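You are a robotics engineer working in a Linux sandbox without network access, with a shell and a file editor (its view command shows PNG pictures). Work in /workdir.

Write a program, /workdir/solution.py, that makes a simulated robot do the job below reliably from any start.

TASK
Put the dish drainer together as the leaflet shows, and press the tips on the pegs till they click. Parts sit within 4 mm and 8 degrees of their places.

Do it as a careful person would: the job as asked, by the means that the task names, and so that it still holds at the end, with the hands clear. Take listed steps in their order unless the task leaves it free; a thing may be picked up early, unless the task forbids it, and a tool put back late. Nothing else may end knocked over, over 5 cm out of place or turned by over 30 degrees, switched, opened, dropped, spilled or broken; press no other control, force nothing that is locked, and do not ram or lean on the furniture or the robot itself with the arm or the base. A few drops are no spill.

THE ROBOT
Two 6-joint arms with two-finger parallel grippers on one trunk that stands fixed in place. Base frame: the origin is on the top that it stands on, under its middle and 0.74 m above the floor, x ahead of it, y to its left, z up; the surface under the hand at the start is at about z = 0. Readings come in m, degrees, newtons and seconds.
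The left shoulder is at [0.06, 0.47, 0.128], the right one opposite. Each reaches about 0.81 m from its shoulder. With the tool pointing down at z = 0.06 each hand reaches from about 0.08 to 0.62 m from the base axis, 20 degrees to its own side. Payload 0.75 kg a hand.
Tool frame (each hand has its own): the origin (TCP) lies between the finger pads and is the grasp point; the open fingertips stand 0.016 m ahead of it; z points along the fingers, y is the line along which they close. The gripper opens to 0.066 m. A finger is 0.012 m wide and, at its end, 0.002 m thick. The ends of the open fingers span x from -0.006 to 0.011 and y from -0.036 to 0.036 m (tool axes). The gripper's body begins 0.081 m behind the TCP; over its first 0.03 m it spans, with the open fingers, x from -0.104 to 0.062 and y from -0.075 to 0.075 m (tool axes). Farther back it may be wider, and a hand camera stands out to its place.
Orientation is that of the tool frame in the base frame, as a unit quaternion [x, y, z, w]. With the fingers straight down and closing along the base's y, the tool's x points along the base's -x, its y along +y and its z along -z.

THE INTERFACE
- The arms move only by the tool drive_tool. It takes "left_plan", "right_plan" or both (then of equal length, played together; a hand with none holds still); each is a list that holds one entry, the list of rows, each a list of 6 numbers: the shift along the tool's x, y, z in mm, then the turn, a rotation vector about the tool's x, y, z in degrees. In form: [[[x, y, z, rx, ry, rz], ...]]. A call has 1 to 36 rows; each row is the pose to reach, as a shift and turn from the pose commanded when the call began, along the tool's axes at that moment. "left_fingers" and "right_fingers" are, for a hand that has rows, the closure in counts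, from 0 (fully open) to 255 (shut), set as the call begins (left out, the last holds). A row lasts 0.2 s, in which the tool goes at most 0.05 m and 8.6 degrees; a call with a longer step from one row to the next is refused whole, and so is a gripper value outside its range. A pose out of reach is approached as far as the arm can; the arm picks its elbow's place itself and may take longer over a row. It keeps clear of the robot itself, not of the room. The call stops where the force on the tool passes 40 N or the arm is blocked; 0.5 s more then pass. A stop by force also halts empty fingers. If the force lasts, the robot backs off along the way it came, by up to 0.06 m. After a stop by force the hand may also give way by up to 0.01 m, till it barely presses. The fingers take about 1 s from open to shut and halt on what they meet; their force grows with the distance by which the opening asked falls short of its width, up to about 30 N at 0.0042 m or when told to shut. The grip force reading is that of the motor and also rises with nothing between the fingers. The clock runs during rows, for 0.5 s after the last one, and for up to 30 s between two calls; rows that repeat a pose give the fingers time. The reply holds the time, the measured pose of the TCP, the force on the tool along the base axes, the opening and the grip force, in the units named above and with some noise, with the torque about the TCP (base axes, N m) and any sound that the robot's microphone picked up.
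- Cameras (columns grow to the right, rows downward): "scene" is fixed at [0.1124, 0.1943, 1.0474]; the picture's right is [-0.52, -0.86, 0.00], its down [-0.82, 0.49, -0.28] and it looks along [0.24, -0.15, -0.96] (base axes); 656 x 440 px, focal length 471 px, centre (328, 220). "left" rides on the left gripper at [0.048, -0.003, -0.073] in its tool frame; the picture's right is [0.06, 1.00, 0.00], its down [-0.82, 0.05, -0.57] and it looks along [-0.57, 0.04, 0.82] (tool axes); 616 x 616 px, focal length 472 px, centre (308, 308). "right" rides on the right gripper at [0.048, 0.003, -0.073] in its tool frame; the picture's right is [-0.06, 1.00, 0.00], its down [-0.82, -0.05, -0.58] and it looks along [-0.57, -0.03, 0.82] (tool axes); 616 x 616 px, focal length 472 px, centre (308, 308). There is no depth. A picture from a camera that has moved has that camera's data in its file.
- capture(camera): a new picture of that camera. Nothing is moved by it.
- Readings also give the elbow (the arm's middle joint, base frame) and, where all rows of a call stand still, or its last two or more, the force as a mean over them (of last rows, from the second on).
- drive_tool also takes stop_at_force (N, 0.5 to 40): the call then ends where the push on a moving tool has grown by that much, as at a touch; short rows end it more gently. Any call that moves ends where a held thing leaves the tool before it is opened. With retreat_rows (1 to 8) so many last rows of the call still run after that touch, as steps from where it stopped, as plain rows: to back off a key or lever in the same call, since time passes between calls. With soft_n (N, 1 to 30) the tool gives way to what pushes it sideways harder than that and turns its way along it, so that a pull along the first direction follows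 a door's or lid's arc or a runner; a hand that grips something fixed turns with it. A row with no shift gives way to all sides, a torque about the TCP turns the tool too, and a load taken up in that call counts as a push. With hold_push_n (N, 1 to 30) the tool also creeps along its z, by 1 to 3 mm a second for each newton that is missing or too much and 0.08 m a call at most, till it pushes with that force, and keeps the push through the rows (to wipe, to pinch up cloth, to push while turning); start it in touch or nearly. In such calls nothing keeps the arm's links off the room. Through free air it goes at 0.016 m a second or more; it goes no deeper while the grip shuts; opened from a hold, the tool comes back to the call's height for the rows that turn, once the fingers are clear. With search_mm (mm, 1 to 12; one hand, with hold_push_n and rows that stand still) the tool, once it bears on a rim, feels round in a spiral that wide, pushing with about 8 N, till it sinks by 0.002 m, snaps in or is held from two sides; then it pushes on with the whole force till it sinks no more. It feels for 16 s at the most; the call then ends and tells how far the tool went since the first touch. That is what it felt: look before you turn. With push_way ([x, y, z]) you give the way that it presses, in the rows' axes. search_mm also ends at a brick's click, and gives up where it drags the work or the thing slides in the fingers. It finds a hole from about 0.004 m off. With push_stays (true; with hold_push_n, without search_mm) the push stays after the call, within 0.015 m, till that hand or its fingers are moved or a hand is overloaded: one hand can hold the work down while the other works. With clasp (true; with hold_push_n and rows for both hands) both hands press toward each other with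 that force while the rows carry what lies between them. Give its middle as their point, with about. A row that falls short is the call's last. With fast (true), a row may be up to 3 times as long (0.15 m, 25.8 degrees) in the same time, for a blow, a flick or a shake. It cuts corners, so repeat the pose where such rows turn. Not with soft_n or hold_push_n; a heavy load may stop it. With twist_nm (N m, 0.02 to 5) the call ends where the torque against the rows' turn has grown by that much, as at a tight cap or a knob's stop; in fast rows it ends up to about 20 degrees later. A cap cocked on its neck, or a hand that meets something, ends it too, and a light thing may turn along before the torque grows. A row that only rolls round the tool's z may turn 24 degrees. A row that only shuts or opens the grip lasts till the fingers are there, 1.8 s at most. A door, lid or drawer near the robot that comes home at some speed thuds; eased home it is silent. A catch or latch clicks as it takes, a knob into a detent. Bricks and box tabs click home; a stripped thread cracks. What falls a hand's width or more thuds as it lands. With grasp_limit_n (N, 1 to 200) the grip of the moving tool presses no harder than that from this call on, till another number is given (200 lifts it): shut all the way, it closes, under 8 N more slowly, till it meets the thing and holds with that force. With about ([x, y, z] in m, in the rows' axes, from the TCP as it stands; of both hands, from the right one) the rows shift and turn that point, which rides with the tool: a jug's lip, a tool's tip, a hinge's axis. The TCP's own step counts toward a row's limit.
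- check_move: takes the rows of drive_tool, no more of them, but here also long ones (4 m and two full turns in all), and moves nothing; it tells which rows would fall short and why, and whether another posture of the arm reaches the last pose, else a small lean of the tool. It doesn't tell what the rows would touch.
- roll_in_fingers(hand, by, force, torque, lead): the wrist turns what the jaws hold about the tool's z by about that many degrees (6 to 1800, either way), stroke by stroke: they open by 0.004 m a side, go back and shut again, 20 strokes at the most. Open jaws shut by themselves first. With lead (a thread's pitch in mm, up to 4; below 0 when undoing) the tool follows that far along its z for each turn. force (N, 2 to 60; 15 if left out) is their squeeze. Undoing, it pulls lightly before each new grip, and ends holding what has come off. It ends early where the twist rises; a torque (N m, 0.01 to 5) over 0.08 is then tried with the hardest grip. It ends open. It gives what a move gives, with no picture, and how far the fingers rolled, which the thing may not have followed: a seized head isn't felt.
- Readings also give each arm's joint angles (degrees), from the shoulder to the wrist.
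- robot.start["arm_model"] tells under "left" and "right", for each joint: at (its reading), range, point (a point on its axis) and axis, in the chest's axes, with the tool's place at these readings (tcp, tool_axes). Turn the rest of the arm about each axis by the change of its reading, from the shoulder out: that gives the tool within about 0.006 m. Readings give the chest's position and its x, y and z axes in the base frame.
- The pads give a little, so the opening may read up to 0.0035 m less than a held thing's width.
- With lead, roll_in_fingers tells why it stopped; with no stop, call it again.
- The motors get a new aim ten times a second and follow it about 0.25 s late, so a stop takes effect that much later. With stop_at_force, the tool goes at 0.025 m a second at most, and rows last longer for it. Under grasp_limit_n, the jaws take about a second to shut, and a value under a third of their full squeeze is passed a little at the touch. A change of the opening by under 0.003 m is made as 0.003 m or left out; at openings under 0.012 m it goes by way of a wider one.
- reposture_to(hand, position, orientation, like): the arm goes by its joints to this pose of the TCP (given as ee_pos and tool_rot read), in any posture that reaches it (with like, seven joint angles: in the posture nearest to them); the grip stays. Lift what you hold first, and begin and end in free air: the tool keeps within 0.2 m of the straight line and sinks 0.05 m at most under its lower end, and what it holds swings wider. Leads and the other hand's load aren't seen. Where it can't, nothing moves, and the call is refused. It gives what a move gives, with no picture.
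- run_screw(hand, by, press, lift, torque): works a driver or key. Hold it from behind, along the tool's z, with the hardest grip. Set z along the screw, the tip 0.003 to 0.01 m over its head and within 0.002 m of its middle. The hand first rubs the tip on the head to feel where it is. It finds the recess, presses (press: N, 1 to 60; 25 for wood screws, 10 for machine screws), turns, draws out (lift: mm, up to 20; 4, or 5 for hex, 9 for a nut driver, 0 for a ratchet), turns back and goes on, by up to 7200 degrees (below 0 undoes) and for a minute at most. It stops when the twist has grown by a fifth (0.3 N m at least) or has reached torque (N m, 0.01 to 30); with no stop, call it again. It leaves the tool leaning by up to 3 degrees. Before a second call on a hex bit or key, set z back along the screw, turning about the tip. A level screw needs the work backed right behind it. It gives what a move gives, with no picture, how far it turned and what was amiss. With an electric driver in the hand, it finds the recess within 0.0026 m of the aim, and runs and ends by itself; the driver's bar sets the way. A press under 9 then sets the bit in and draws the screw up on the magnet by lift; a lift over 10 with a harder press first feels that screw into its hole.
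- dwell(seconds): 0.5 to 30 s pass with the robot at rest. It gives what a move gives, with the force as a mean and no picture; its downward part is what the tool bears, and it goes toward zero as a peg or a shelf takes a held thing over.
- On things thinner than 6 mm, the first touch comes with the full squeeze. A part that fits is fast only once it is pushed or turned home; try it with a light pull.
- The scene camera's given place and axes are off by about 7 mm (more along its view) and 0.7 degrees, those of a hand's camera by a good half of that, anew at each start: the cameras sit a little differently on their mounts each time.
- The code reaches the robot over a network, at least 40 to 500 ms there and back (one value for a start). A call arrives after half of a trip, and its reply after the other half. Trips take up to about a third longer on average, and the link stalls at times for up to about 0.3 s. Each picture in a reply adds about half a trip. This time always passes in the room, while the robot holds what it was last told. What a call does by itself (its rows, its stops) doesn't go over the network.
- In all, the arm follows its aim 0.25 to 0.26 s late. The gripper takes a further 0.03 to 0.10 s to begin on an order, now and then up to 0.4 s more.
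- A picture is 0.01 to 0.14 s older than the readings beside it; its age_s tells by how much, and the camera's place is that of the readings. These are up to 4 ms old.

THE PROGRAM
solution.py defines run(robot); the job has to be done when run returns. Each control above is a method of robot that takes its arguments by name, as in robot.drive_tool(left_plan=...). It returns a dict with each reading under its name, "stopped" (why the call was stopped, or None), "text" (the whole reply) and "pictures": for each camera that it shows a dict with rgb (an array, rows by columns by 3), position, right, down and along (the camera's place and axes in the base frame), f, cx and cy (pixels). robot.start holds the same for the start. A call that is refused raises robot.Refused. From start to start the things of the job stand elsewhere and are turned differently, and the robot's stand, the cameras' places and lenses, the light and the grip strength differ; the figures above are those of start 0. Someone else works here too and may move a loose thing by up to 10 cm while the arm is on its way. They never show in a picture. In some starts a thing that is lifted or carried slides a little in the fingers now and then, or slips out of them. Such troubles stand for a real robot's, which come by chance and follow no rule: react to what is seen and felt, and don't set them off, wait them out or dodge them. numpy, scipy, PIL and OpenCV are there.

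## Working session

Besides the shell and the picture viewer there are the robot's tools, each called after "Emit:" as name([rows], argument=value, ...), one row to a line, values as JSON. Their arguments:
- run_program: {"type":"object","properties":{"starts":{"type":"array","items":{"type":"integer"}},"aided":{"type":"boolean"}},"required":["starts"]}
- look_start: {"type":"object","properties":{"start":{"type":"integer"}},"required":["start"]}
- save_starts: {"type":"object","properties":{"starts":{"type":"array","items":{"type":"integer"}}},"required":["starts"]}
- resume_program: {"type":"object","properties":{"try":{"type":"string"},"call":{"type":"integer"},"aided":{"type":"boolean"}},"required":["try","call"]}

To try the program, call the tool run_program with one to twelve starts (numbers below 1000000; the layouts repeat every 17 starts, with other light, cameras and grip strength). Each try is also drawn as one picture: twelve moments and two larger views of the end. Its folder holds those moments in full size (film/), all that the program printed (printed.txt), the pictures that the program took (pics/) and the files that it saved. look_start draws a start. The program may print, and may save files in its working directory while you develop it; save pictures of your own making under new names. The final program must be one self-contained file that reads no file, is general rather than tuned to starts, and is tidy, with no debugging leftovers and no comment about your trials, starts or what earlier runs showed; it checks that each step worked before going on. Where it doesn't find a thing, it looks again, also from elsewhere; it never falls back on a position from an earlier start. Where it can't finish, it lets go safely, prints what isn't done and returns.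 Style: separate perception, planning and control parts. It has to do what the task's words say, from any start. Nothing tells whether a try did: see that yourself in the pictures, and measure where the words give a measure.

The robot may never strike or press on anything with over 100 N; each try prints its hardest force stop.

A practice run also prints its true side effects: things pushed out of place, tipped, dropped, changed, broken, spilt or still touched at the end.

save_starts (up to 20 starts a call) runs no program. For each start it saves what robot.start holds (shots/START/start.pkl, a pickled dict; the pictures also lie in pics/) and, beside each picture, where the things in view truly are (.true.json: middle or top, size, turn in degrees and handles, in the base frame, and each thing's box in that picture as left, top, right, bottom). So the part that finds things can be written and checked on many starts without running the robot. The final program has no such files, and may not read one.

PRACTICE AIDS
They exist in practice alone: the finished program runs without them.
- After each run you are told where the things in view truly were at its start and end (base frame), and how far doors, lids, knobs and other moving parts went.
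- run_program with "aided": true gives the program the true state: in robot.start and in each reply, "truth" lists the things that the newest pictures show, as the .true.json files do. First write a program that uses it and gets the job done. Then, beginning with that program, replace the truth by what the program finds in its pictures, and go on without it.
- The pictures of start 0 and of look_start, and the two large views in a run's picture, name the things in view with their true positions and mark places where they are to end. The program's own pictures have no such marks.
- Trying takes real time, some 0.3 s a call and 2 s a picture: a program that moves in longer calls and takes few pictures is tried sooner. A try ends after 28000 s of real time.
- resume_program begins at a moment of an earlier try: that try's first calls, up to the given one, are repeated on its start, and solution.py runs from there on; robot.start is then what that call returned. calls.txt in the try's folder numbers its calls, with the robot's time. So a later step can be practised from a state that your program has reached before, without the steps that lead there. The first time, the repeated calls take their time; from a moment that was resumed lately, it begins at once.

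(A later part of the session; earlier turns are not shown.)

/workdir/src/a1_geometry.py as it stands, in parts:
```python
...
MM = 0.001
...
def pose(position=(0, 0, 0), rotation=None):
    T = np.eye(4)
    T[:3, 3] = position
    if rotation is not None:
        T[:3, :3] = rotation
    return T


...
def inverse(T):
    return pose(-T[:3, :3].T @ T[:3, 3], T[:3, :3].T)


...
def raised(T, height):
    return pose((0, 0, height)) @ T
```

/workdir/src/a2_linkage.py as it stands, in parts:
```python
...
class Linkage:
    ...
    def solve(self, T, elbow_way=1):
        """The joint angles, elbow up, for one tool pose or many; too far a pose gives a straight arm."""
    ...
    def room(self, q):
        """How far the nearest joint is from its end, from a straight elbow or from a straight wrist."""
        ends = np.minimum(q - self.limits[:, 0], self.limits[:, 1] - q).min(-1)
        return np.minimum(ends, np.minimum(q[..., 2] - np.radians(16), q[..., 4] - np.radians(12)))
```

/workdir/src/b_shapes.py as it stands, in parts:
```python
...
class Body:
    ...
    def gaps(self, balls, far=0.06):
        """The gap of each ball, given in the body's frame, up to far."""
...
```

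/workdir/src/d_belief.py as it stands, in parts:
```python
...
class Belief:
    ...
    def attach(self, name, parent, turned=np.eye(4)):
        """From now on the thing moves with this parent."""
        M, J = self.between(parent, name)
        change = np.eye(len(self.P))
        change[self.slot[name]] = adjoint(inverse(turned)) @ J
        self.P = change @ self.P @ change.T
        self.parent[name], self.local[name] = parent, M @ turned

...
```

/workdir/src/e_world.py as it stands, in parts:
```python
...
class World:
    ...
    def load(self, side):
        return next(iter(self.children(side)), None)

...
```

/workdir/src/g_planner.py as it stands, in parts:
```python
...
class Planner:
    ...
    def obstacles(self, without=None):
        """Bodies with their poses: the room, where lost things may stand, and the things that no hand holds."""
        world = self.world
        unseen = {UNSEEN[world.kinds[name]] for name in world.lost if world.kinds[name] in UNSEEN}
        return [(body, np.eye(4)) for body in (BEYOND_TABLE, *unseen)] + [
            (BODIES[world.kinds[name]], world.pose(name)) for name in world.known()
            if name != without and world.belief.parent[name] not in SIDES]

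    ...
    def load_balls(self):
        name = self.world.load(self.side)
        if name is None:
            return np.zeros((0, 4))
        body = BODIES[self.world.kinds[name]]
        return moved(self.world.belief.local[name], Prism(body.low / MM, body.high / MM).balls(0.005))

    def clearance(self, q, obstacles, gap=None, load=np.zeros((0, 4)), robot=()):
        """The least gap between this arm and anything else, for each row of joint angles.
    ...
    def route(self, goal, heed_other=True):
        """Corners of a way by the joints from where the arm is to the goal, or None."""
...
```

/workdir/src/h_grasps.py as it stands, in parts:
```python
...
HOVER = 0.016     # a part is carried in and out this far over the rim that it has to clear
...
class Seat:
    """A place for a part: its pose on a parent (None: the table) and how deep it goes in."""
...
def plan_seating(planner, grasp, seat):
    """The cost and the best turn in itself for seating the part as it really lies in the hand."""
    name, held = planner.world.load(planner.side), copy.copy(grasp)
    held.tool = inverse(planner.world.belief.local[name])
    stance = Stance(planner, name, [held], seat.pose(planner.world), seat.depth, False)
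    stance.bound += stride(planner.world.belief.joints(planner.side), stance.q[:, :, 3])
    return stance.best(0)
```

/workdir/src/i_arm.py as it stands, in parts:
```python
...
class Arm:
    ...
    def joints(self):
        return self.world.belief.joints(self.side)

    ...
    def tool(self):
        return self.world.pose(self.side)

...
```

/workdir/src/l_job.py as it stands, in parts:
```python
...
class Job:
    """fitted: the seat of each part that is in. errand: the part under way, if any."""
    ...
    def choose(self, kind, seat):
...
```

View /workdir/v/a.png

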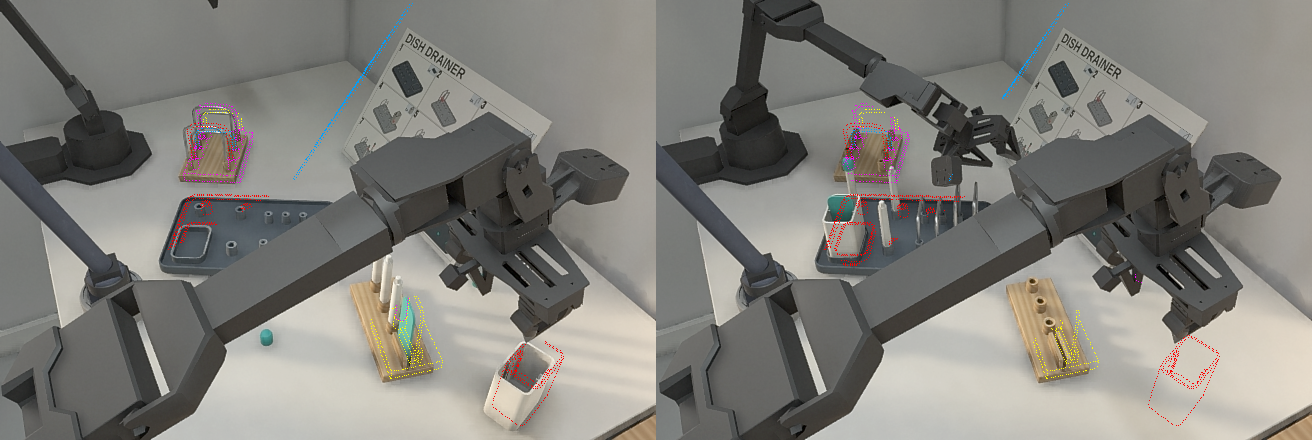

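```bash
cd /workdir/dev; cat >> lib.py <<'EOF'
def note(*a): print(*a)
class Dummy:
    Refused=RuntimeError
    def __init__(s,start): s.start=start
def loadck(path):
    state=pickle.load(open(glob.glob('/workdir/runs/'+path)[0],'rb'))
    job=Job(Dummy(state['start'])); vars(job.world.belief).update(state['belief']); vars(job.world).update(state['world'])
    job.fitted={k:Seat(*v) for k,v in state['fitted'].items()}
    return job
EOF
cat > n3.py <<'EOF'
from lib import *
import time
for ck in ('017_start6/ck356.pkl','017_start9/ck186.pkl'):
    job=loadck(ck); w=job.world; seat=Seat('cup', pose((0, 0, 3 * MM)), 86)
    plan=job.choose('divider',seat); s=plan.side; pl=job.crew.arms[s].planner; L=pl.linkage
    T=w.pose('divider')@plan.turned@plan.grasp.tool
    w.belief.angles[s]=L.solve(T)-w.belief.offsets[s]; w.belief.attach('divider',s,plan.turned); w.gaps[s]=.003
    w.belief.angles[s]=L.solve(raised(T,.04))-w.belief.offsets[s]
    cost,turned=plan_seating(pl,plan.grasp,seat)
    goal=L.solve(raised(seat.pose(w)@turned@inverse(w.belief.local['divider']),.086+HOVER)); st=w.belief.joints(s)
    print(s,np.degrees(st).round(),np.degrees(goal).round(),np.degrees(L.limits.T).round())
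    print(pl.clearance(np.array([st,goal]),pl.obstacles(),None,pl.load_balls()))
    for k in range(4):
        t=time.time(); r=pl.route(goal,False); print(None if r is None else len(r),round(time.time()-t,2))
    for q in (st,goal):
        for h in (.02,.04,.09,.16):
            p=L.solve(raised(L.tool(q),h)); print(h,np.degrees(p).round(),np.degrees(L.room(p)).round(),pl.clearance(p[None],pl.obstacles(),None,pl.load_balls()))
EOF
python n3.py
```

```text
right [  8. -89. 112.  44.  59.  90.] [ 66. -41.  31.  40.  94. 100.] [[-175. -183.   -9. -175. -105. -175.]
 [ 175.   -9.  167.  175.  126.  175.]]
[0.015  0.0157]
None 0.71
None 0.73
4 0.45
4 0.59
0.02 [  8. -90. 109.  43.  62.  93.] 50.0 [0.0178]
0.04 [  8. -91. 107.  41.  65.  96.] 53.0 [0.0178]
0.09 [  8. -93.  99.  39.  72. 103.] 54.0 [0.0232]
0.16 [  8. -93.  85.  37.  83. 111.] 43.0 [0.06]
0.02 [ 66. -39.  24.  40.  98. 103.] 8.0 [0.0354]
0.04 [ 66. -35.  13.  41. 104. 108.] -3.0 [0.0553]
0.09 [ 66. -33.   0.  43. 112. 115.] -16.0 [0.06]
0.16 [ 66. -38.   0.  45. 115. 119.] -16.0 [0.06]
right [ -2. -83. 106.  43.  72.  75.] [  74.  -43.   35.  -36.   80. -115.] [[-175. -183.   -9. -175. -105. -175.]
 [ 175.   -9.  167.  175.  126.  175.]]
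[0.015  0.0157]
4 0.32
None 0.84
None 0.78
4 0.44
0.02 [ -2. -84. 104.  42.  75.  77.] 51.0 [0.0177]
0.04 [ -2. -86. 101.  41.  78.  80.] 48.0 [0.0177]
0.09 [ -2. -87.  93.  40.  85.  86.] 41.0 [0.0231]
0.16 [ -2. -87.  79.  40.  96.  95.] 30.0 [0.06]
0.02 [  74.  -42.   29.  -35.   84. -117.] 13.0 [0.0353]
0.04 [  74.  -40.   21.  -35.   89. -121.] 5.0 [0.0552]
0.09 [  74.  -33.    0.  -36.  101. -129.] -16.0 [0.06]
0.16 [  74.  -38.    0.  -37.  105. -133.] -16.0 [0.06]
```

```bash
cd /workdir; ls; ls src dev; wc -l src/*.py; cat build.sh
```

```text
__pycache__
build.sh
dev
old
pics
runs
shots
solution.py
src
start0
v
dev:
a1.py
a2.py
a3.py
a4.py
b0.pkl
b1.pkl
b2.pkl
b3.pkl
b4.pkl
cal.pkl
cal2.pkl
e1.py
e2.py
e3.py
e4.py
e5.py
e6.py
ed.py
f1.py
g1.py
g2.py
g3.py
g4.py
g5.py
harness.py
k1.py
k2.py
k3.py
kin.py
lg.sh
lib.py
m1.py
m10.py
m11.py
m12.py
m13.py
m14.py
m2.py
m3.py
m4.py
m5.py
m6.py
m7.py
m8.py
m9.py
meas.py
mont.py
n1.py
n2.py
n3.py
resume.txt
s1.py
see.py
shapes0.py
t1.py
t10.py
t11.py
t2.py
t3.py
t4.py
t5.py
t6.py
t7.py
t8.py
t9.py
u.py
xlib.py

src:
a1_geometry.py
a2_linkage.py
b_shapes.py
c_vision.py
d_belief.py
e_world.py
f_search.py
g_planner.py
h_grasps.py
i_arm.py
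j_scout.py
k_handle.py
l_job.py
   103 src/a1_geometry.py
    69 src/a2_linkage.py
   342 src/b_shapes.py
   227 src/c_vision.py
    94 src/d_belief.py
   219 src/e_world.py
   114 src/f_search.py
   149 src/g_planner.py
   117 src/h_grasps.py
   152 src/i_arm.py
   222 src/j_scout.py
   285 src/k_handle.py
    93 src/l_job.py
  2186 total
#!/bin/bash
# build.sh [extra dev files]: concatenates src into solution.py
cd /workdir; cat src/*.py "$@" > solution.py; python -m py_compile solution.py && wc -l solution.py
```

```bash
cd /workdir; cat src/a1_geometry.py src/a2_linkage.py src/b_shapes.py
```

```text
import copy
from functools import lru_cache

import numpy as np
import cv2
from scipy.spatial.transform import Rotation

MM = 0.001
UP = np.array([0.0, 0.0, 1.0])


# ======================================================================================
# Geometry: poses are 4 x 4 matrices; small motions are (shift, rotation vector).
# ======================================================================================

def pose(position=(0, 0, 0), rotation=None):
    T = np.eye(4)
    T[:3, 3] = position
    if rotation is not None:
        T[:3, :3] = rotation
    return T


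def turn(vector):
    return cv2.Rodrigues(np.asarray(vector, float))[0]


def turn_vector(R):
    return Rotation.from_matrix(R[..., :3, :3]).as_rotvec()


def from_axes(axes):
    return Rotation.from_matrix(np.array(axes, float).T).as_matrix()


def spin(axis, degrees):
    return pose(rotation=turn(np.eye(3)['xyz'.index(axis)] * np.radians(degrees)))


def upright(x, y, yaw=0.0, z=0.0):
    return pose((x, y, z)) @ spin('z', yaw)


def yaw_of(T):
    return np.degrees(np.arctan2(T[1, 0], T[0, 0]))


def lean_of(T):
    return np.degrees(np.arccos(np.clip(T[2, 2], -1, 1)))


def inverse(T):
    return pose(-T[:3, :3].T @ T[:3, 3], T[:3, :3].T)


def apply(T, points):
    return np.asarray(points) @ T[:3, :3].T + T[:3, 3]


def motion(step):
    return pose(step[:3], turn(step[3:]))


def step_of(T):
    return np.r_[T[:3, 3], turn_vector(T)]


def cross_matrix(v):
    return np.array([[0, -v[2], v[1]], [v[2], 0, -v[0]], [-v[1], v[0], 0]])


def adjoint(T):
    """Carries a small motion given in T's own frame into the frame that T is given in."""
    A = np.zeros((6, 6))
    A[:3, :3] = A[3:, 3:] = T[:3, :3]
    A[:3, 3:] = cross_matrix(T[:3, 3]) @ T[:3, :3]
    return A


def unit(v):
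    v = np.asarray(v, float)
    return v / np.maximum(np.linalg.norm(v, axis=-1, keepdims=True), 1e-12)


def spread(shift_mm, turn_degrees, pivot=(0, 0, 0)):
    """Covariance of a pose from its standard deviations; the turns are about the pivot."""
    sigma = np.r_[np.broadcast_to(shift_mm, 3) * MM, np.radians(np.broadcast_to(turn_degrees, 3))]
    carry = adjoint(pose(pivot))
    return carry @ np.diag(sigma ** 2) @ carry.T


def flat_spread(shift_mm, turn_degrees):
    """Covariance of a thing that stands on the table."""
    return spread((shift_mm, shift_mm, 0.4), (0.1, 0.1, max(turn_degrees, 0.01)))


def is_near(A, B, distance, degrees):
    return (np.linalg.norm(A[:3, 3] - B[:3, 3]) < distance
            and np.linalg.norm(turn_vector(inverse(A) @ B)) < np.radians(degrees))


def raised(T, height):
    return pose((0, 0, height)) @ T


def about(axis, angles):
    """Turns about one axis (0, 1 or 2) as poses, for an array of angles."""
    T = np.zeros(np.shape(angles) + (4, 4))
    i, j = (axis + 1) % 3, (axis + 2) % 3
    T[..., axis, axis] = T[..., 3, 3] = 1
    T[..., i, i] = T[..., j, j] = np.cos(angles)
    T[..., j, i] = np.sin(angles)
    T[..., i, j] = -T[..., j, i]
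    return T


class Linkage:
    """An arm's kinematics, from the robot's model of it: waist, shoulder, elbow and a ball wrist."""

    AXES = (2, 1, 1, 0, 1, 0)
    FLANGE = spin('y', 90)

    def __init__(self, model, chest):
        at, limits, points, axes = (np.array(model[key], float)[[0, 1, 3, 4, 5, 6]]
                                    for key in ('at', 'range', 'point', 'axis'))
        self.shoulder, elbow, wrist = apply(chest, points[[1, 2, 4]])
        self.first_tool = chest @ pose(model['tcp'], from_axes(model['tool_axes']))
        self.lengths = np.linalg.norm(np.diff([self.shoulder, elbow, wrist, self.first_tool[:3, 3]], axis=0), axis=1)
        self.links = [pose((length, 0, 0)) for length in (0, *self.lengths[:2], 0, self.lengths[2], 0)]
        self.limits = np.tile([-np.pi, np.pi], (6, 1))
        q = min((self.solve(self.first_tool, way) for way in (1, -1)),
                key=lambda q: np.linalg.norm(self.frames(q)[1][:3, 3] - elbow))
        signs = np.sign((self.jacobian(q)[3:].T * (axes @ chest[:3, :3].T)).sum(1))
        limits = np.sort(q[:, None] + signs[:, None] * np.radians(limits - at[:, None]))
        self.limits = limits - 2 * np.pi * np.round(limits.mean(1, keepdims=True) / (2 * np.pi))

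    def frames(self, q):
        """The frame at the far end of each joint's link; x runs along the link."""
        T, frames = pose(self.shoulder), []
        for k, axis in enumerate(self.AXES):
            T = T @ about(axis, q[..., k]) @ self.links[k]
            frames.append(T)
        return frames

    def tool(self, q):
        return self.frames(q)[-1] @ self.FLANGE

    def jacobian(self, q):
        """The tool's shift and turn along the base's axes for a turn of each joint."""
        frames = self.frames(q)
        axes = np.array([T[:3, axis] for T, axis in zip(frames, self.AXES)])
        pivots = np.array([self.shoulder] + [T[:3, 3] for T in frames[:-1]])
        return np.vstack([np.cross(axes, frames[-1][:3, 3] - pivots).T, axes.T])

    def solve(self, T, elbow_way=1):
        """The joint angles, elbow up, for one tool pose or many; too far a pose gives a straight arm."""
        upper, fore, hand = self.lengths
        w = T[..., :3, 3] - hand * T[..., :3, 2] - self.shoulder
        bend = elbow_way * np.arccos(np.clip(((w ** 2).sum(-1) - upper ** 2 - fore ** 2) / (2 * upper * fore), -1, 1))
        waist = np.arctan2(w[..., 1], w[..., 0])
        lift = (-np.arctan2(w[..., 2], np.hypot(w[..., 0], w[..., 1]))
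                - np.arctan2(fore * np.sin(bend), upper + fore * np.cos(bend)))
        R = np.swapaxes(about(2, waist) @ about(1, lift + bend), -1, -2) @ T @ self.FLANGE.T
        q = np.stack([waist, lift, bend, np.arctan2(R[..., 1, 0], -R[..., 2, 0]),
                      np.arccos(np.clip(R[..., 0, 0], -1, 1)), np.arctan2(R[..., 0, 1], R[..., 0, 2])], -1)
        middle = self.limits.mean(1)
        return (q - middle + np.pi) % (2 * np.pi) - np.pi + middle

    def room(self, q):
        """How far the nearest joint is from its end, from a straight elbow or from a straight wrist."""
        ends = np.minimum(q - self.limits[:, 0], self.limits[:, 1] - q).min(-1)
        return np.minimum(ends, np.minimum(q[..., 2] - np.radians(16), q[..., 4] - np.radians(12)))


# ======================================================================================
# Shapes: the parts as lofted surfaces (sizes in mm), with their edges and what they hide.
# ======================================================================================

# How a surface differs from what lies behind it: a direction in RGB for faces that look up,
# one for walls, and the weight of a plain step in brightness of either sign.
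GREY = np.ones(3) / 3
TEAL_HUE = np.array([-0.9, 0.5, 0.4])
WOOD_HUE = np.array([0.7, 0.0, -0.7])
LOOKS = {
    'plain': (0 * GREY, 0 * GREY, 1.0),
    'dark': (-0.8 * GREY, -0.8 * GREY, 0.2),
    'boss': (0.7 * GREY, -0.7 * GREY, 0.3),
    'teal': (TEAL_HUE, TEAL_HUE, 0.1),
    'wood': (WOOD_HUE, WOOD_HUE, 0.5),
}


def circle(radius, z, centre=(0, 0), n=28):
    a = np.linspace(0, 2 * np.pi, n, endpoint=False)
    return np.c_[centre[0] + radius * np.cos(a), centre[1] + radius * np.sin(a), np.full(n, z)]


def rounded(length, width, radius, z, centre=(0, 0), n=7):
    corners = []
    for k, (sx, sy) in enumerate(((1, 1), (-1, 1), (-1, -1), (1, -1))):
        a = (k + (np.linspace(0, 1, n) if n > 1 else np.array([0.5]))) * np.pi / 2
        corners.append(np.c_[centre[0] + sx * (length / 2 - radius) + radius * np.cos(a),
                             centre[1] + sy * (width / 2 - radius) + radius * np.sin(a), np.full(n, z)])
    return np.vstack(corners)


class Loft:
    """A surface through closed rings that run anticlockwise about the way from one ring to the next."""

    def __init__(self, rings, look='plain', pitch=2.0):
        V = np.array(rings, float) * MM
        W = np.roll(V, -1, 1)
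        quads = np.stack([V[:-1], W[:-1], W[1:], V[1:]], 2)
        normals = unit(np.cross(quads[:, :, 2] - quads[:, :, 0], quads[:, :, 3] - quads[:, :, 1]))
        self.vertices, self.quads, self.normals = V.reshape(-1, 3), quads.reshape(-1, 4, 3), normals.reshape(-1, 3)
        start = np.vstack([V[1:-1].reshape(-1, 3), V[:-1].reshape(-1, 3)])
        way = np.vstack([W[1:-1].reshape(-1, 3), V[1:].reshape(-1, 3)]) - start
        left = np.vstack([normals[1:].reshape(-1, 3), np.roll(normals, 1, 1).reshape(-1, 3)])
        right = np.vstack([normals[:-1].reshape(-1, 3), self.normals])
        length = np.linalg.norm(way, axis=1)
        count = np.where(length > 1e-4, np.maximum(1, np.round(length / (pitch * MM))), 0).astype(int)
        i = np.repeat(np.arange(len(way)), count)
        share = (np.arange(len(i)) - np.repeat(np.cumsum(count) - count, count) + 0.5) / count[i]
        self.points, self.tangents = start[i] + share[:, None] * way[i], unit(way[i])
        self.left, self.right, self.span = left[i], right[i], length[i] / count[i]
        self.sharp = (self.left * self.right).sum(1) < np.cos(np.radians(25))
        self.convex = (np.cross(self.left, self.right) * self.tangents).sum(1) > 0
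        self.top_hue, self.wall_hue, self.unsigned = (np.repeat([v], len(i), 0) for v in LOOKS[look])

    def hides(self, M, Q):
        """Which of the points Q lie behind this surface, posed by M; all in a camera's frame."""
        V = apply(M, self.vertices)
        near = np.full(len(Q), V[:, 2].max() > 0.005)
        if V[:, 2].min() > 0.005:
            rays, bounds = Q[:, :2] / Q[:, 2:], V[:, :2] / V[:, 2:]
            near &= ((rays >= bounds.min(0)) & (rays <= bounds.max(0))).all(1)
        if near.any():
            C, n = apply(M, self.quads), self.normals @ M[:3, :3].T
            depth = (C[:, 0] * n).sum(1)
            C, n, depth = C[depth < -1e-9], n[depth < -1e-9], depth[depth < -1e-9]
            q = Q[near] - 1.2 * MM * unit(Q[near])
            hit = q @ n.T < depth
            for k in range(4):
                hit &= q @ np.cross(C[:, k], C[:, (k + 1) % 4]).T <= 1e-15
            near[near] = hit.any(1)
        return near


class Shape:
    def __init__(self, *lofts):
        self.lofts = lofts
        for name in 'vertices points tangents left right span sharp convex top_hue wall_hue unsigned'.split():
            setattr(self, name, np.concatenate([getattr(loft, name) for loft in lofts]))
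        self.middle, self.tint = (self.vertices.min(0) + self.vertices.max(0)) / 2, lofts[0].top_hue[0]
        self.reach = np.linalg.norm(self.vertices - self.middle, axis=1).max()

    def hides(self, M, Q):
        hidden = np.zeros(len(Q), bool)
        for loft in self.lofts:
            hidden |= loft.hides(M, Q)
        return hidden

    def edges(self, M, up):
        """The outline and crease samples that face a camera, and how each should look.

        M takes the shape into the camera's frame; up is given in that frame."""
        ray = unit(inverse(M)[:3, 3] - self.points)
        a, b = (ray * self.left).sum(1), (ray * self.right).sum(1)
        outline = (a * b < 0) & self.convex
        i = np.flatnonzero(outline | (self.sharp & (a > 0.06) & (b > 0.06)))
        up = M[:3, :3].T @ up
        lit_left, lit_right, left_shows = self.left[i] @ up, self.right[i] @ up, a[i] > 0
        on_top = np.where(left_shows, lit_left, lit_right) > 0.5
        hue = np.where(on_top[:, None], self.top_hue[i], self.wall_hue[i]) * np.where(left_shows, -1, 1)[:, None]
        shading = np.sign(lit_right - lit_left) * (np.abs(lit_right - lit_left) > 0.25)
        hue = np.where(outline[i, None], hue, 0.65 * shading[:, None] * GREY)
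        return i, hue, np.where(outline[i], self.unsigned[i], 1 - 0.65 * np.abs(shading))


def lathe(profile, centre=(0, 0), look='plain', pitch=2.0):
    return Loft([circle(radius, z, centre) for radius, z in profile], look, pitch)


def walls(profile, length, width, radius, centre=(0, 0), look='plain', pitch=2.0):
    """A rounded rectangle drawn through (inset, z) steps; an inset of None closes the face."""
    n = 7 if radius else 1
    return Loft([rounded(0, 0, 0, z, centre, n) if inset is None else
                 rounded(length - 2 * inset, width - 2 * inset, max(radius - inset, 0) if radius else 0, z, centre, n)
                 for inset, z in profile], look, pitch)


HOOP_SOCKETS = [-125.0, -92.0, -59.0, -26.0]
HOOP_HALF_SPAN = 40.0
PEG_SOCKETS = [(30.0, 50.0), (30.0, -50.0), (110.0, -55.0)]
CUP_FRAME = (105.0, 38.0)
FLOOR_Z, SOCKET_Z, FRAME_Z = 14.0, 34.0, 28.0
HOLDER_Z, HOLDER_SOCKET_Z = 18.0, 42.0
HOLDER_HOOPS = [-60.0, -20.0, 20.0, 60.0]
HOLDER_PEGS = [-75.0, -30.0, 15.0]
HOLDER_DIVIDER = 64.0
TIP_WIDTH, TIP_HEIGHT = 19.6, 21.8


def base_shape():
    rim = [(None, 0), (0.9, 0), (0, 3), (0, 21.3), (1, 22), (4.1, 22), (5, FLOOR_Z), (None, FLOOR_Z)]

    def socket(outer, mouth, bore, centre):
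        return lathe([(outer + 0.2, FLOOR_Z), (outer, FLOOR_Z), (outer, SOCKET_Z), (mouth, SOCKET_Z),
                      (bore, SOCKET_Z - 1.6), (bore, FLOOR_Z)], centre, 'boss')
    frame = [(-0.2, FLOOR_Z), (0, FLOOR_Z), (0, FRAME_Z), (2, FRAME_Z), (3.8, FRAME_Z - 2.2), (3.8, FLOOR_Z)]
    return Shape(walls(rim, 310, 200, 20, look='dark', pitch=4),
                 *[socket(7.65, 5.0, 3.43, (x, s * HOOP_HALF_SPAN)) for x in HOOP_SOCKETS for s in (1, -1)],
                 *[socket(9.55, 6.92, 5.35, centre) for centre in PEG_SOCKETS],
                 walls(frame, 61.2, 89.2, 14.6, CUP_FRAME, 'boss'))


def board(length, width):
    return walls([(None, 0), (0, 0), (0, HOLDER_Z), (None, HOLDER_Z)], length, width, 0, look='wood', pitch=3)


def holder_socket(foot, top, mouth, z, centre):
    return lathe([(foot + 0.2, HOLDER_Z), (foot, HOLDER_Z), (top, z), (mouth, z), (mouth - 1, z - 1.6), (mouth - 1, HOLDER_Z)],
                 centre)


def hoop_holder_shape():
    return Shape(board(170, 120), *[holder_socket(8.2, 7.4, 4.8, HOLDER_SOCKET_Z, (x, s * HOOP_HALF_SPAN))
                                    for x in HOLDER_HOOPS for s in (1, -1)])


def peg_holder_shape():
    cheek = [(-0.2, HOLDER_Z), (0, HOLDER_Z), (0, HOLDER_SOCKET_Z), (None, HOLDER_SOCKET_Z)]
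    return Shape(board(190, 80), *[holder_socket(10.3, 9.4, 6.8, 38.4, (x, 0)) for x in HOLDER_PEGS],
                 *[walls(cheek, 50.4, 5.6, 0, (HOLDER_DIVIDER, s * 5.8)) for s in (1, -1)])


def hoop_path(height, radius=3.0, bend=18.7):
    """The wire's middle line as (y, z) with its direction."""
    path = [((HOOP_HALF_SPAN, 0.0), (0, 1))]
    for middle, first in ((HOOP_HALF_SPAN - bend, 0), (bend - HOOP_HALF_SPAN, 90)):
        for a in np.radians(first + np.linspace(0, 90, 8)):
            path.append(((middle + bend * np.cos(a), height - radius - bend + bend * np.sin(a)),
                         (-np.sin(a), np.cos(a))))
    return path + [((-HOOP_HALF_SPAN, 0.0), (0, -1))]


def hoop_shape(height):
    path = hoop_path(height)
    a = np.linspace(0, 2 * np.pi, 16, endpoint=False)[:, None]
    radii = [0] + [3.02] * len(path) + [0]
    return Shape(Loft([np.array([0, y, z]) + r * (np.cos(a) * [1, 0, 0] + np.sin(a) * [0, dz, -dy])
                       for ((y, z), (dy, dz)), r in zip(path[:1] + path + path[-1:], radii)]))


def peg_shape():
    return Shape(lathe([(0, 0), (5.1, 0), (5.1, 21), (8.1, 21), (7, 108), (4, 108), (4, 117), (3, 118), (0, 118)]))


@lru_cache
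def tip_shape(width=TIP_WIDTH):
    """The rubber tip; a grip squashes it along its y to a lesser width."""
    profile = [(0, 10), (4.3, 10), (4.3, 0), (7.5, 0), (9.8, 1.7), (9.8, 17.5), (8, TIP_HEIGHT), (0, TIP_HEIGHT)]
    return Shape(Loft([circle(radius, z) * [1, width / TIP_WIDTH, 1] for radius, z in profile], 'teal', 1.5))


def cup_shape():
    ribs = [walls([(0, 3), (0, 85.5), (None, 85.5)], 4, 3, 0, (sx * 21, sy * 4), pitch=4) for sx in (1, -1) for sy in (1, -1)]
    return Shape(walls([(None, 0), (0, 0), (0, 89), (3, 89), (3, 3), (None, 3)], 52, 80, 10), *ribs)


def divider_shape():
    face = np.vstack([rounded(44.8, 112, 12, 0)[:14], rounded(44.8, 112, 4, 0)[14:]])
    return Shape(Loft([np.c_[k * face[:, 0], np.full(len(face), y), k * face[:, 1] + 56]
                       for k, y in ((0, 2), (1, 2), (1, -2), (0, -2))], 'teal'))


LEAFLET_FACE = pose((0, -93 * MM, 3 * MM)) @ spin('x', 61)


def leaflet_shape():
    def plate(length, width, centre, low, high):
        steps = [(None, low), (0, low), (0, high), (None, high)]
        rings = [rounded(*((0, 0) if inset is None else (length, width)), 0, z, centre, 1) for inset, z in steps]
        return Loft([apply(LEAFLET_FACE, ring * MM) / MM for ring in rings], pitch=8)
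    return Shape(plate(420, 297, (0, 148.5), -4, 0),
                 *[plate(130, 84, (131 * i, 51 + 85.5 * j), 0, 0.2) for i in (-1, 0, 1) for j in range(3)])


SHAPES = {'leaflet': leaflet_shape(), 'base': base_shape(), 'hoop holder': hoop_holder_shape(), 'peg holder': peg_holder_shape(),
          'tall hoop': hoop_shape(108.3), 'low hoop': hoop_shape(71.2), 'peg': peg_shape(), 'tip': tip_shape(),
          'cup': cup_shape(), 'divider': divider_shape()}



# ======================================================================================
# Bodies: the same things and the robot as prisms and balls, for distances.
# ======================================================================================

class Prism:
    """A box between two corners (mm) whose upright edges may be rounded."""

    def __init__(self, low, high, radius=0.0, frame=np.eye(4)):
        low, high = np.array(low) * MM, np.array(high) * MM
        self.frame, self.half, self.radius = frame @ pose((low + high) / 2), (high - low) / 2, radius * MM
        self.corners = apply(self.frame, self.half * (2 * np.indices((2, 2, 2)).reshape(3, -1).T - 1))

    def distance(self, points):
        d = np.abs((points - self.frame[:3, 3]) @ self.frame[:3, :3]) - self.half + [self.radius, self.radius, 0]

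        def joined(a, b):
            return np.hypot(np.maximum(a, 0), np.maximum(b, 0)) + np.minimum(np.maximum(a, b), 0)
        return joined(joined(d[:, 0], d[:, 1]) - self.radius, d[:, 2])

    def balls(self, least=0.003):
        """Balls (x, y, z, radius) that about fill the box."""
        r = max(self.half.min(), least)
        ticks = [np.linspace(r - h, h - r, int(np.ceil(1.4 * (h - r) / r)) + 1) if h > r else [0.0] for h in self.half]
        centres = apply(self.frame, np.stack(np.meshgrid(*ticks), -1).reshape(-1, 3))
        return np.c_[centres, np.full(len(centres), r * (1.0 if self.radius else 1.2))]

    def loft(self):
        (x, y, z), ends = self.half / MM, ((0, -1), (2, -1), (2, 1), (0, 1))
        return Loft([apply(self.frame, rounded(k * x, k * y, 0, s * z, n=1) * MM) / MM for k, s in ends], pitch=50)


class Body:
    def __init__(self, *prisms):
        self.prisms = prisms
        corners = np.vstack([prism.corners for prism in prisms])
        self.low, self.high = corners.min(0), corners.max(0)

    def gaps(self, balls, far=0.06):
        """The gap of each ball, given in the body's frame, up to far."""
        gaps = np.full(balls.shape[:-1], far)
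        near = (np.maximum(self.low - balls[..., :3], balls[..., :3] - self.high) < balls[..., 3:] + far).all(-1)
        if near.any():
            close = balls[near]
            gaps[near] = np.minimum(np.min([p.distance(close[:, :3]) for p in self.prisms], 0) - close[:, 3], far)
        return gaps

    def balls(self, least=0.003):
        return np.vstack([prism.balls(least) for prism in self.prisms])


def moved(T, balls):
    """Balls carried by one pose or by each of many."""
    centres = balls[..., :3] @ np.swapaxes(T[..., :3, :3], -1, -2) + T[..., None, :3, 3]
    return np.concatenate([centres, np.broadcast_to(balls[..., 3:], centres.shape[:-1] + (1,))], -1)


def block(length, width, low, high, centre=(0, 0), radius=0.0):
    x, y = centre
    return Prism((x - length / 2, y - width / 2, low), (x + length / 2, y + width / 2, high), radius)


def post(radius, low, high, centre=(0, 0)):
    return block(2 * radius, 2 * radius, low, high, centre, radius)


def fence(length, width, wall, low, high, centre=(0, 0)):
    x, y = centre
    return [block(wall, width, low, high, (x + s * (length - wall) / 2, y)) for s in (1, -1)] + \
           [block(length, wall, low, high, (x, y + s * (width - wall) / 2)) for s in (1, -1)]


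def hoop_body(height):
    return Body(block(6, 62, height - 6, height), *[post(3, 0, height - 12, (0, s * HOOP_HALF_SPAN)) for s in (1, -1)],
                *[block(6, 9, height - 13, height - 4, (0, s * 35)) for s in (1, -1)])


BODIES = {
    'leaflet': Body(Prism((-215, -5, -20), (215, 302, 5), frame=LEAFLET_FACE), block(420, 130, 0, 110, (0, 35))),
    'base': Body(block(310, 200, 0, FLOOR_Z, radius=20), *fence(310, 200, 5, 0, 22),
                 *fence(61, 89, 4, FLOOR_Z, FRAME_Z, CUP_FRAME), *[post(9.6, 0, SOCKET_Z, at) for at in PEG_SOCKETS],
                 *[post(7.7, 0, SOCKET_Z, (x, s * HOOP_HALF_SPAN)) for x in HOOP_SOCKETS for s in (1, -1)]),
    'hoop holder': Body(block(170, 120, 0, HOLDER_Z), *[post(8.3, 0, HOLDER_SOCKET_Z, (x, s * HOOP_HALF_SPAN))
                                                        for x in HOLDER_HOOPS for s in (1, -1)]),
    'peg holder': Body(block(190, 80, 0, HOLDER_Z), block(52, 17, 0, HOLDER_SOCKET_Z, (HOLDER_DIVIDER, 0)),
                       *[post(10.3, 0, HOLDER_SOCKET_Z, (x, 0)) for x in HOLDER_PEGS]),
    'tall hoop': hoop_body(108), 'low hoop': hoop_body(71),
    'peg': Body(post(8, 0, 118)), 'tip': Body(post(10, 0, 22)), 'divider': Body(block(44.5, 4, 0, 112)),
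    'cup': Body(*fence(52, 80, 3, 0, 89), block(52, 80, 0, 3)),
}

# The robot: upper arm and forearm in their links' frames, the hand without its fingers in the tool's.
UPPER_ARM = Body(Prism((-300, -42, -32), (30, 42, 72)))
FOREARM = Body(Prism((-320, -38, -32), (20, 38, 32)))
PALM = Body(Prism((-21, -76, -99), (21, 76, -74)), Prism((-38, -36, -180), (24, 36, -98)),
            Prism((38, -9, -96), (58, 9, -76)), Prism((-107, -30, -135), (-58, 30, -96)))
SHOULDER_STAND = Body(post(62, -128, 25), block(260, 200, -128, -106, (-40, 0), 40))
TRUNK = Body(post(55, 0, 90), Prism((-30, -45, 0), (30, 45, 750), 30, pose((0, 0, 0.06)) @ spin('y', -17)))

# Room that the arms keep out of: for good, and until it is known what stands there.
BEYOND_TABLE = Body(Prism((-1000, -1300, 0), (1000, -690, 220)), Prism((-1000, 730, 0), (1000, 1300, 1200)),
                    Prism((830, -1300, 0), (1300, 1300, 1200)))
UNSEEN_PARTS = Body(Prism((90, -620, 0), (800, 620, 135)))
UNSEEN_LEAFLET = Body(Prism((490, -350, 0), (800, 350, 270)))

# A finger as sections along the tool's z: z, x from, x to, y from and y to, counted from its tip's face.
FINGER = np.array([[15.5, -1, 9.3, 0, 1.6], [-38, -16, 22, 4, 21], [-44, -18, 29, 4.5, 27], [-74, -21, 24, 7, 29]])
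PAD_X, FINGERTIP_Z, FULL_GAP = 4.0 * MM, 15.5 * MM, 66 * MM


def finger_rings(gap, side, sections=FINGER):
    return np.array([[(x, side * (gap / 2 / MM + y), z) for x, y in ((x0, y0), (x0, y1), (x1, y1), (x1, y0))[::side]]
                     for z, x0, x1, y0, y1 in sections])


def finger_balls(gap):
    levels = np.array([15.5, 11, 6, 0, -7, -15, -24, -34, -44, -54, -64])
    sections = np.array([np.interp(-levels, -FINGER[:, 0], column) for column in FINGER.T]).T
    rings = np.vstack([finger_rings(gap, side, sections) for side in (1, -1)])
    points = np.concatenate([rings, (rings + rings[:, ::-1])[:, :2] / 2], 1).reshape(-1, 3) * MM
    return np.c_[points, 0.5 * MM + 0.02 * (FINGERTIP_Z - points[:, 2])]
```

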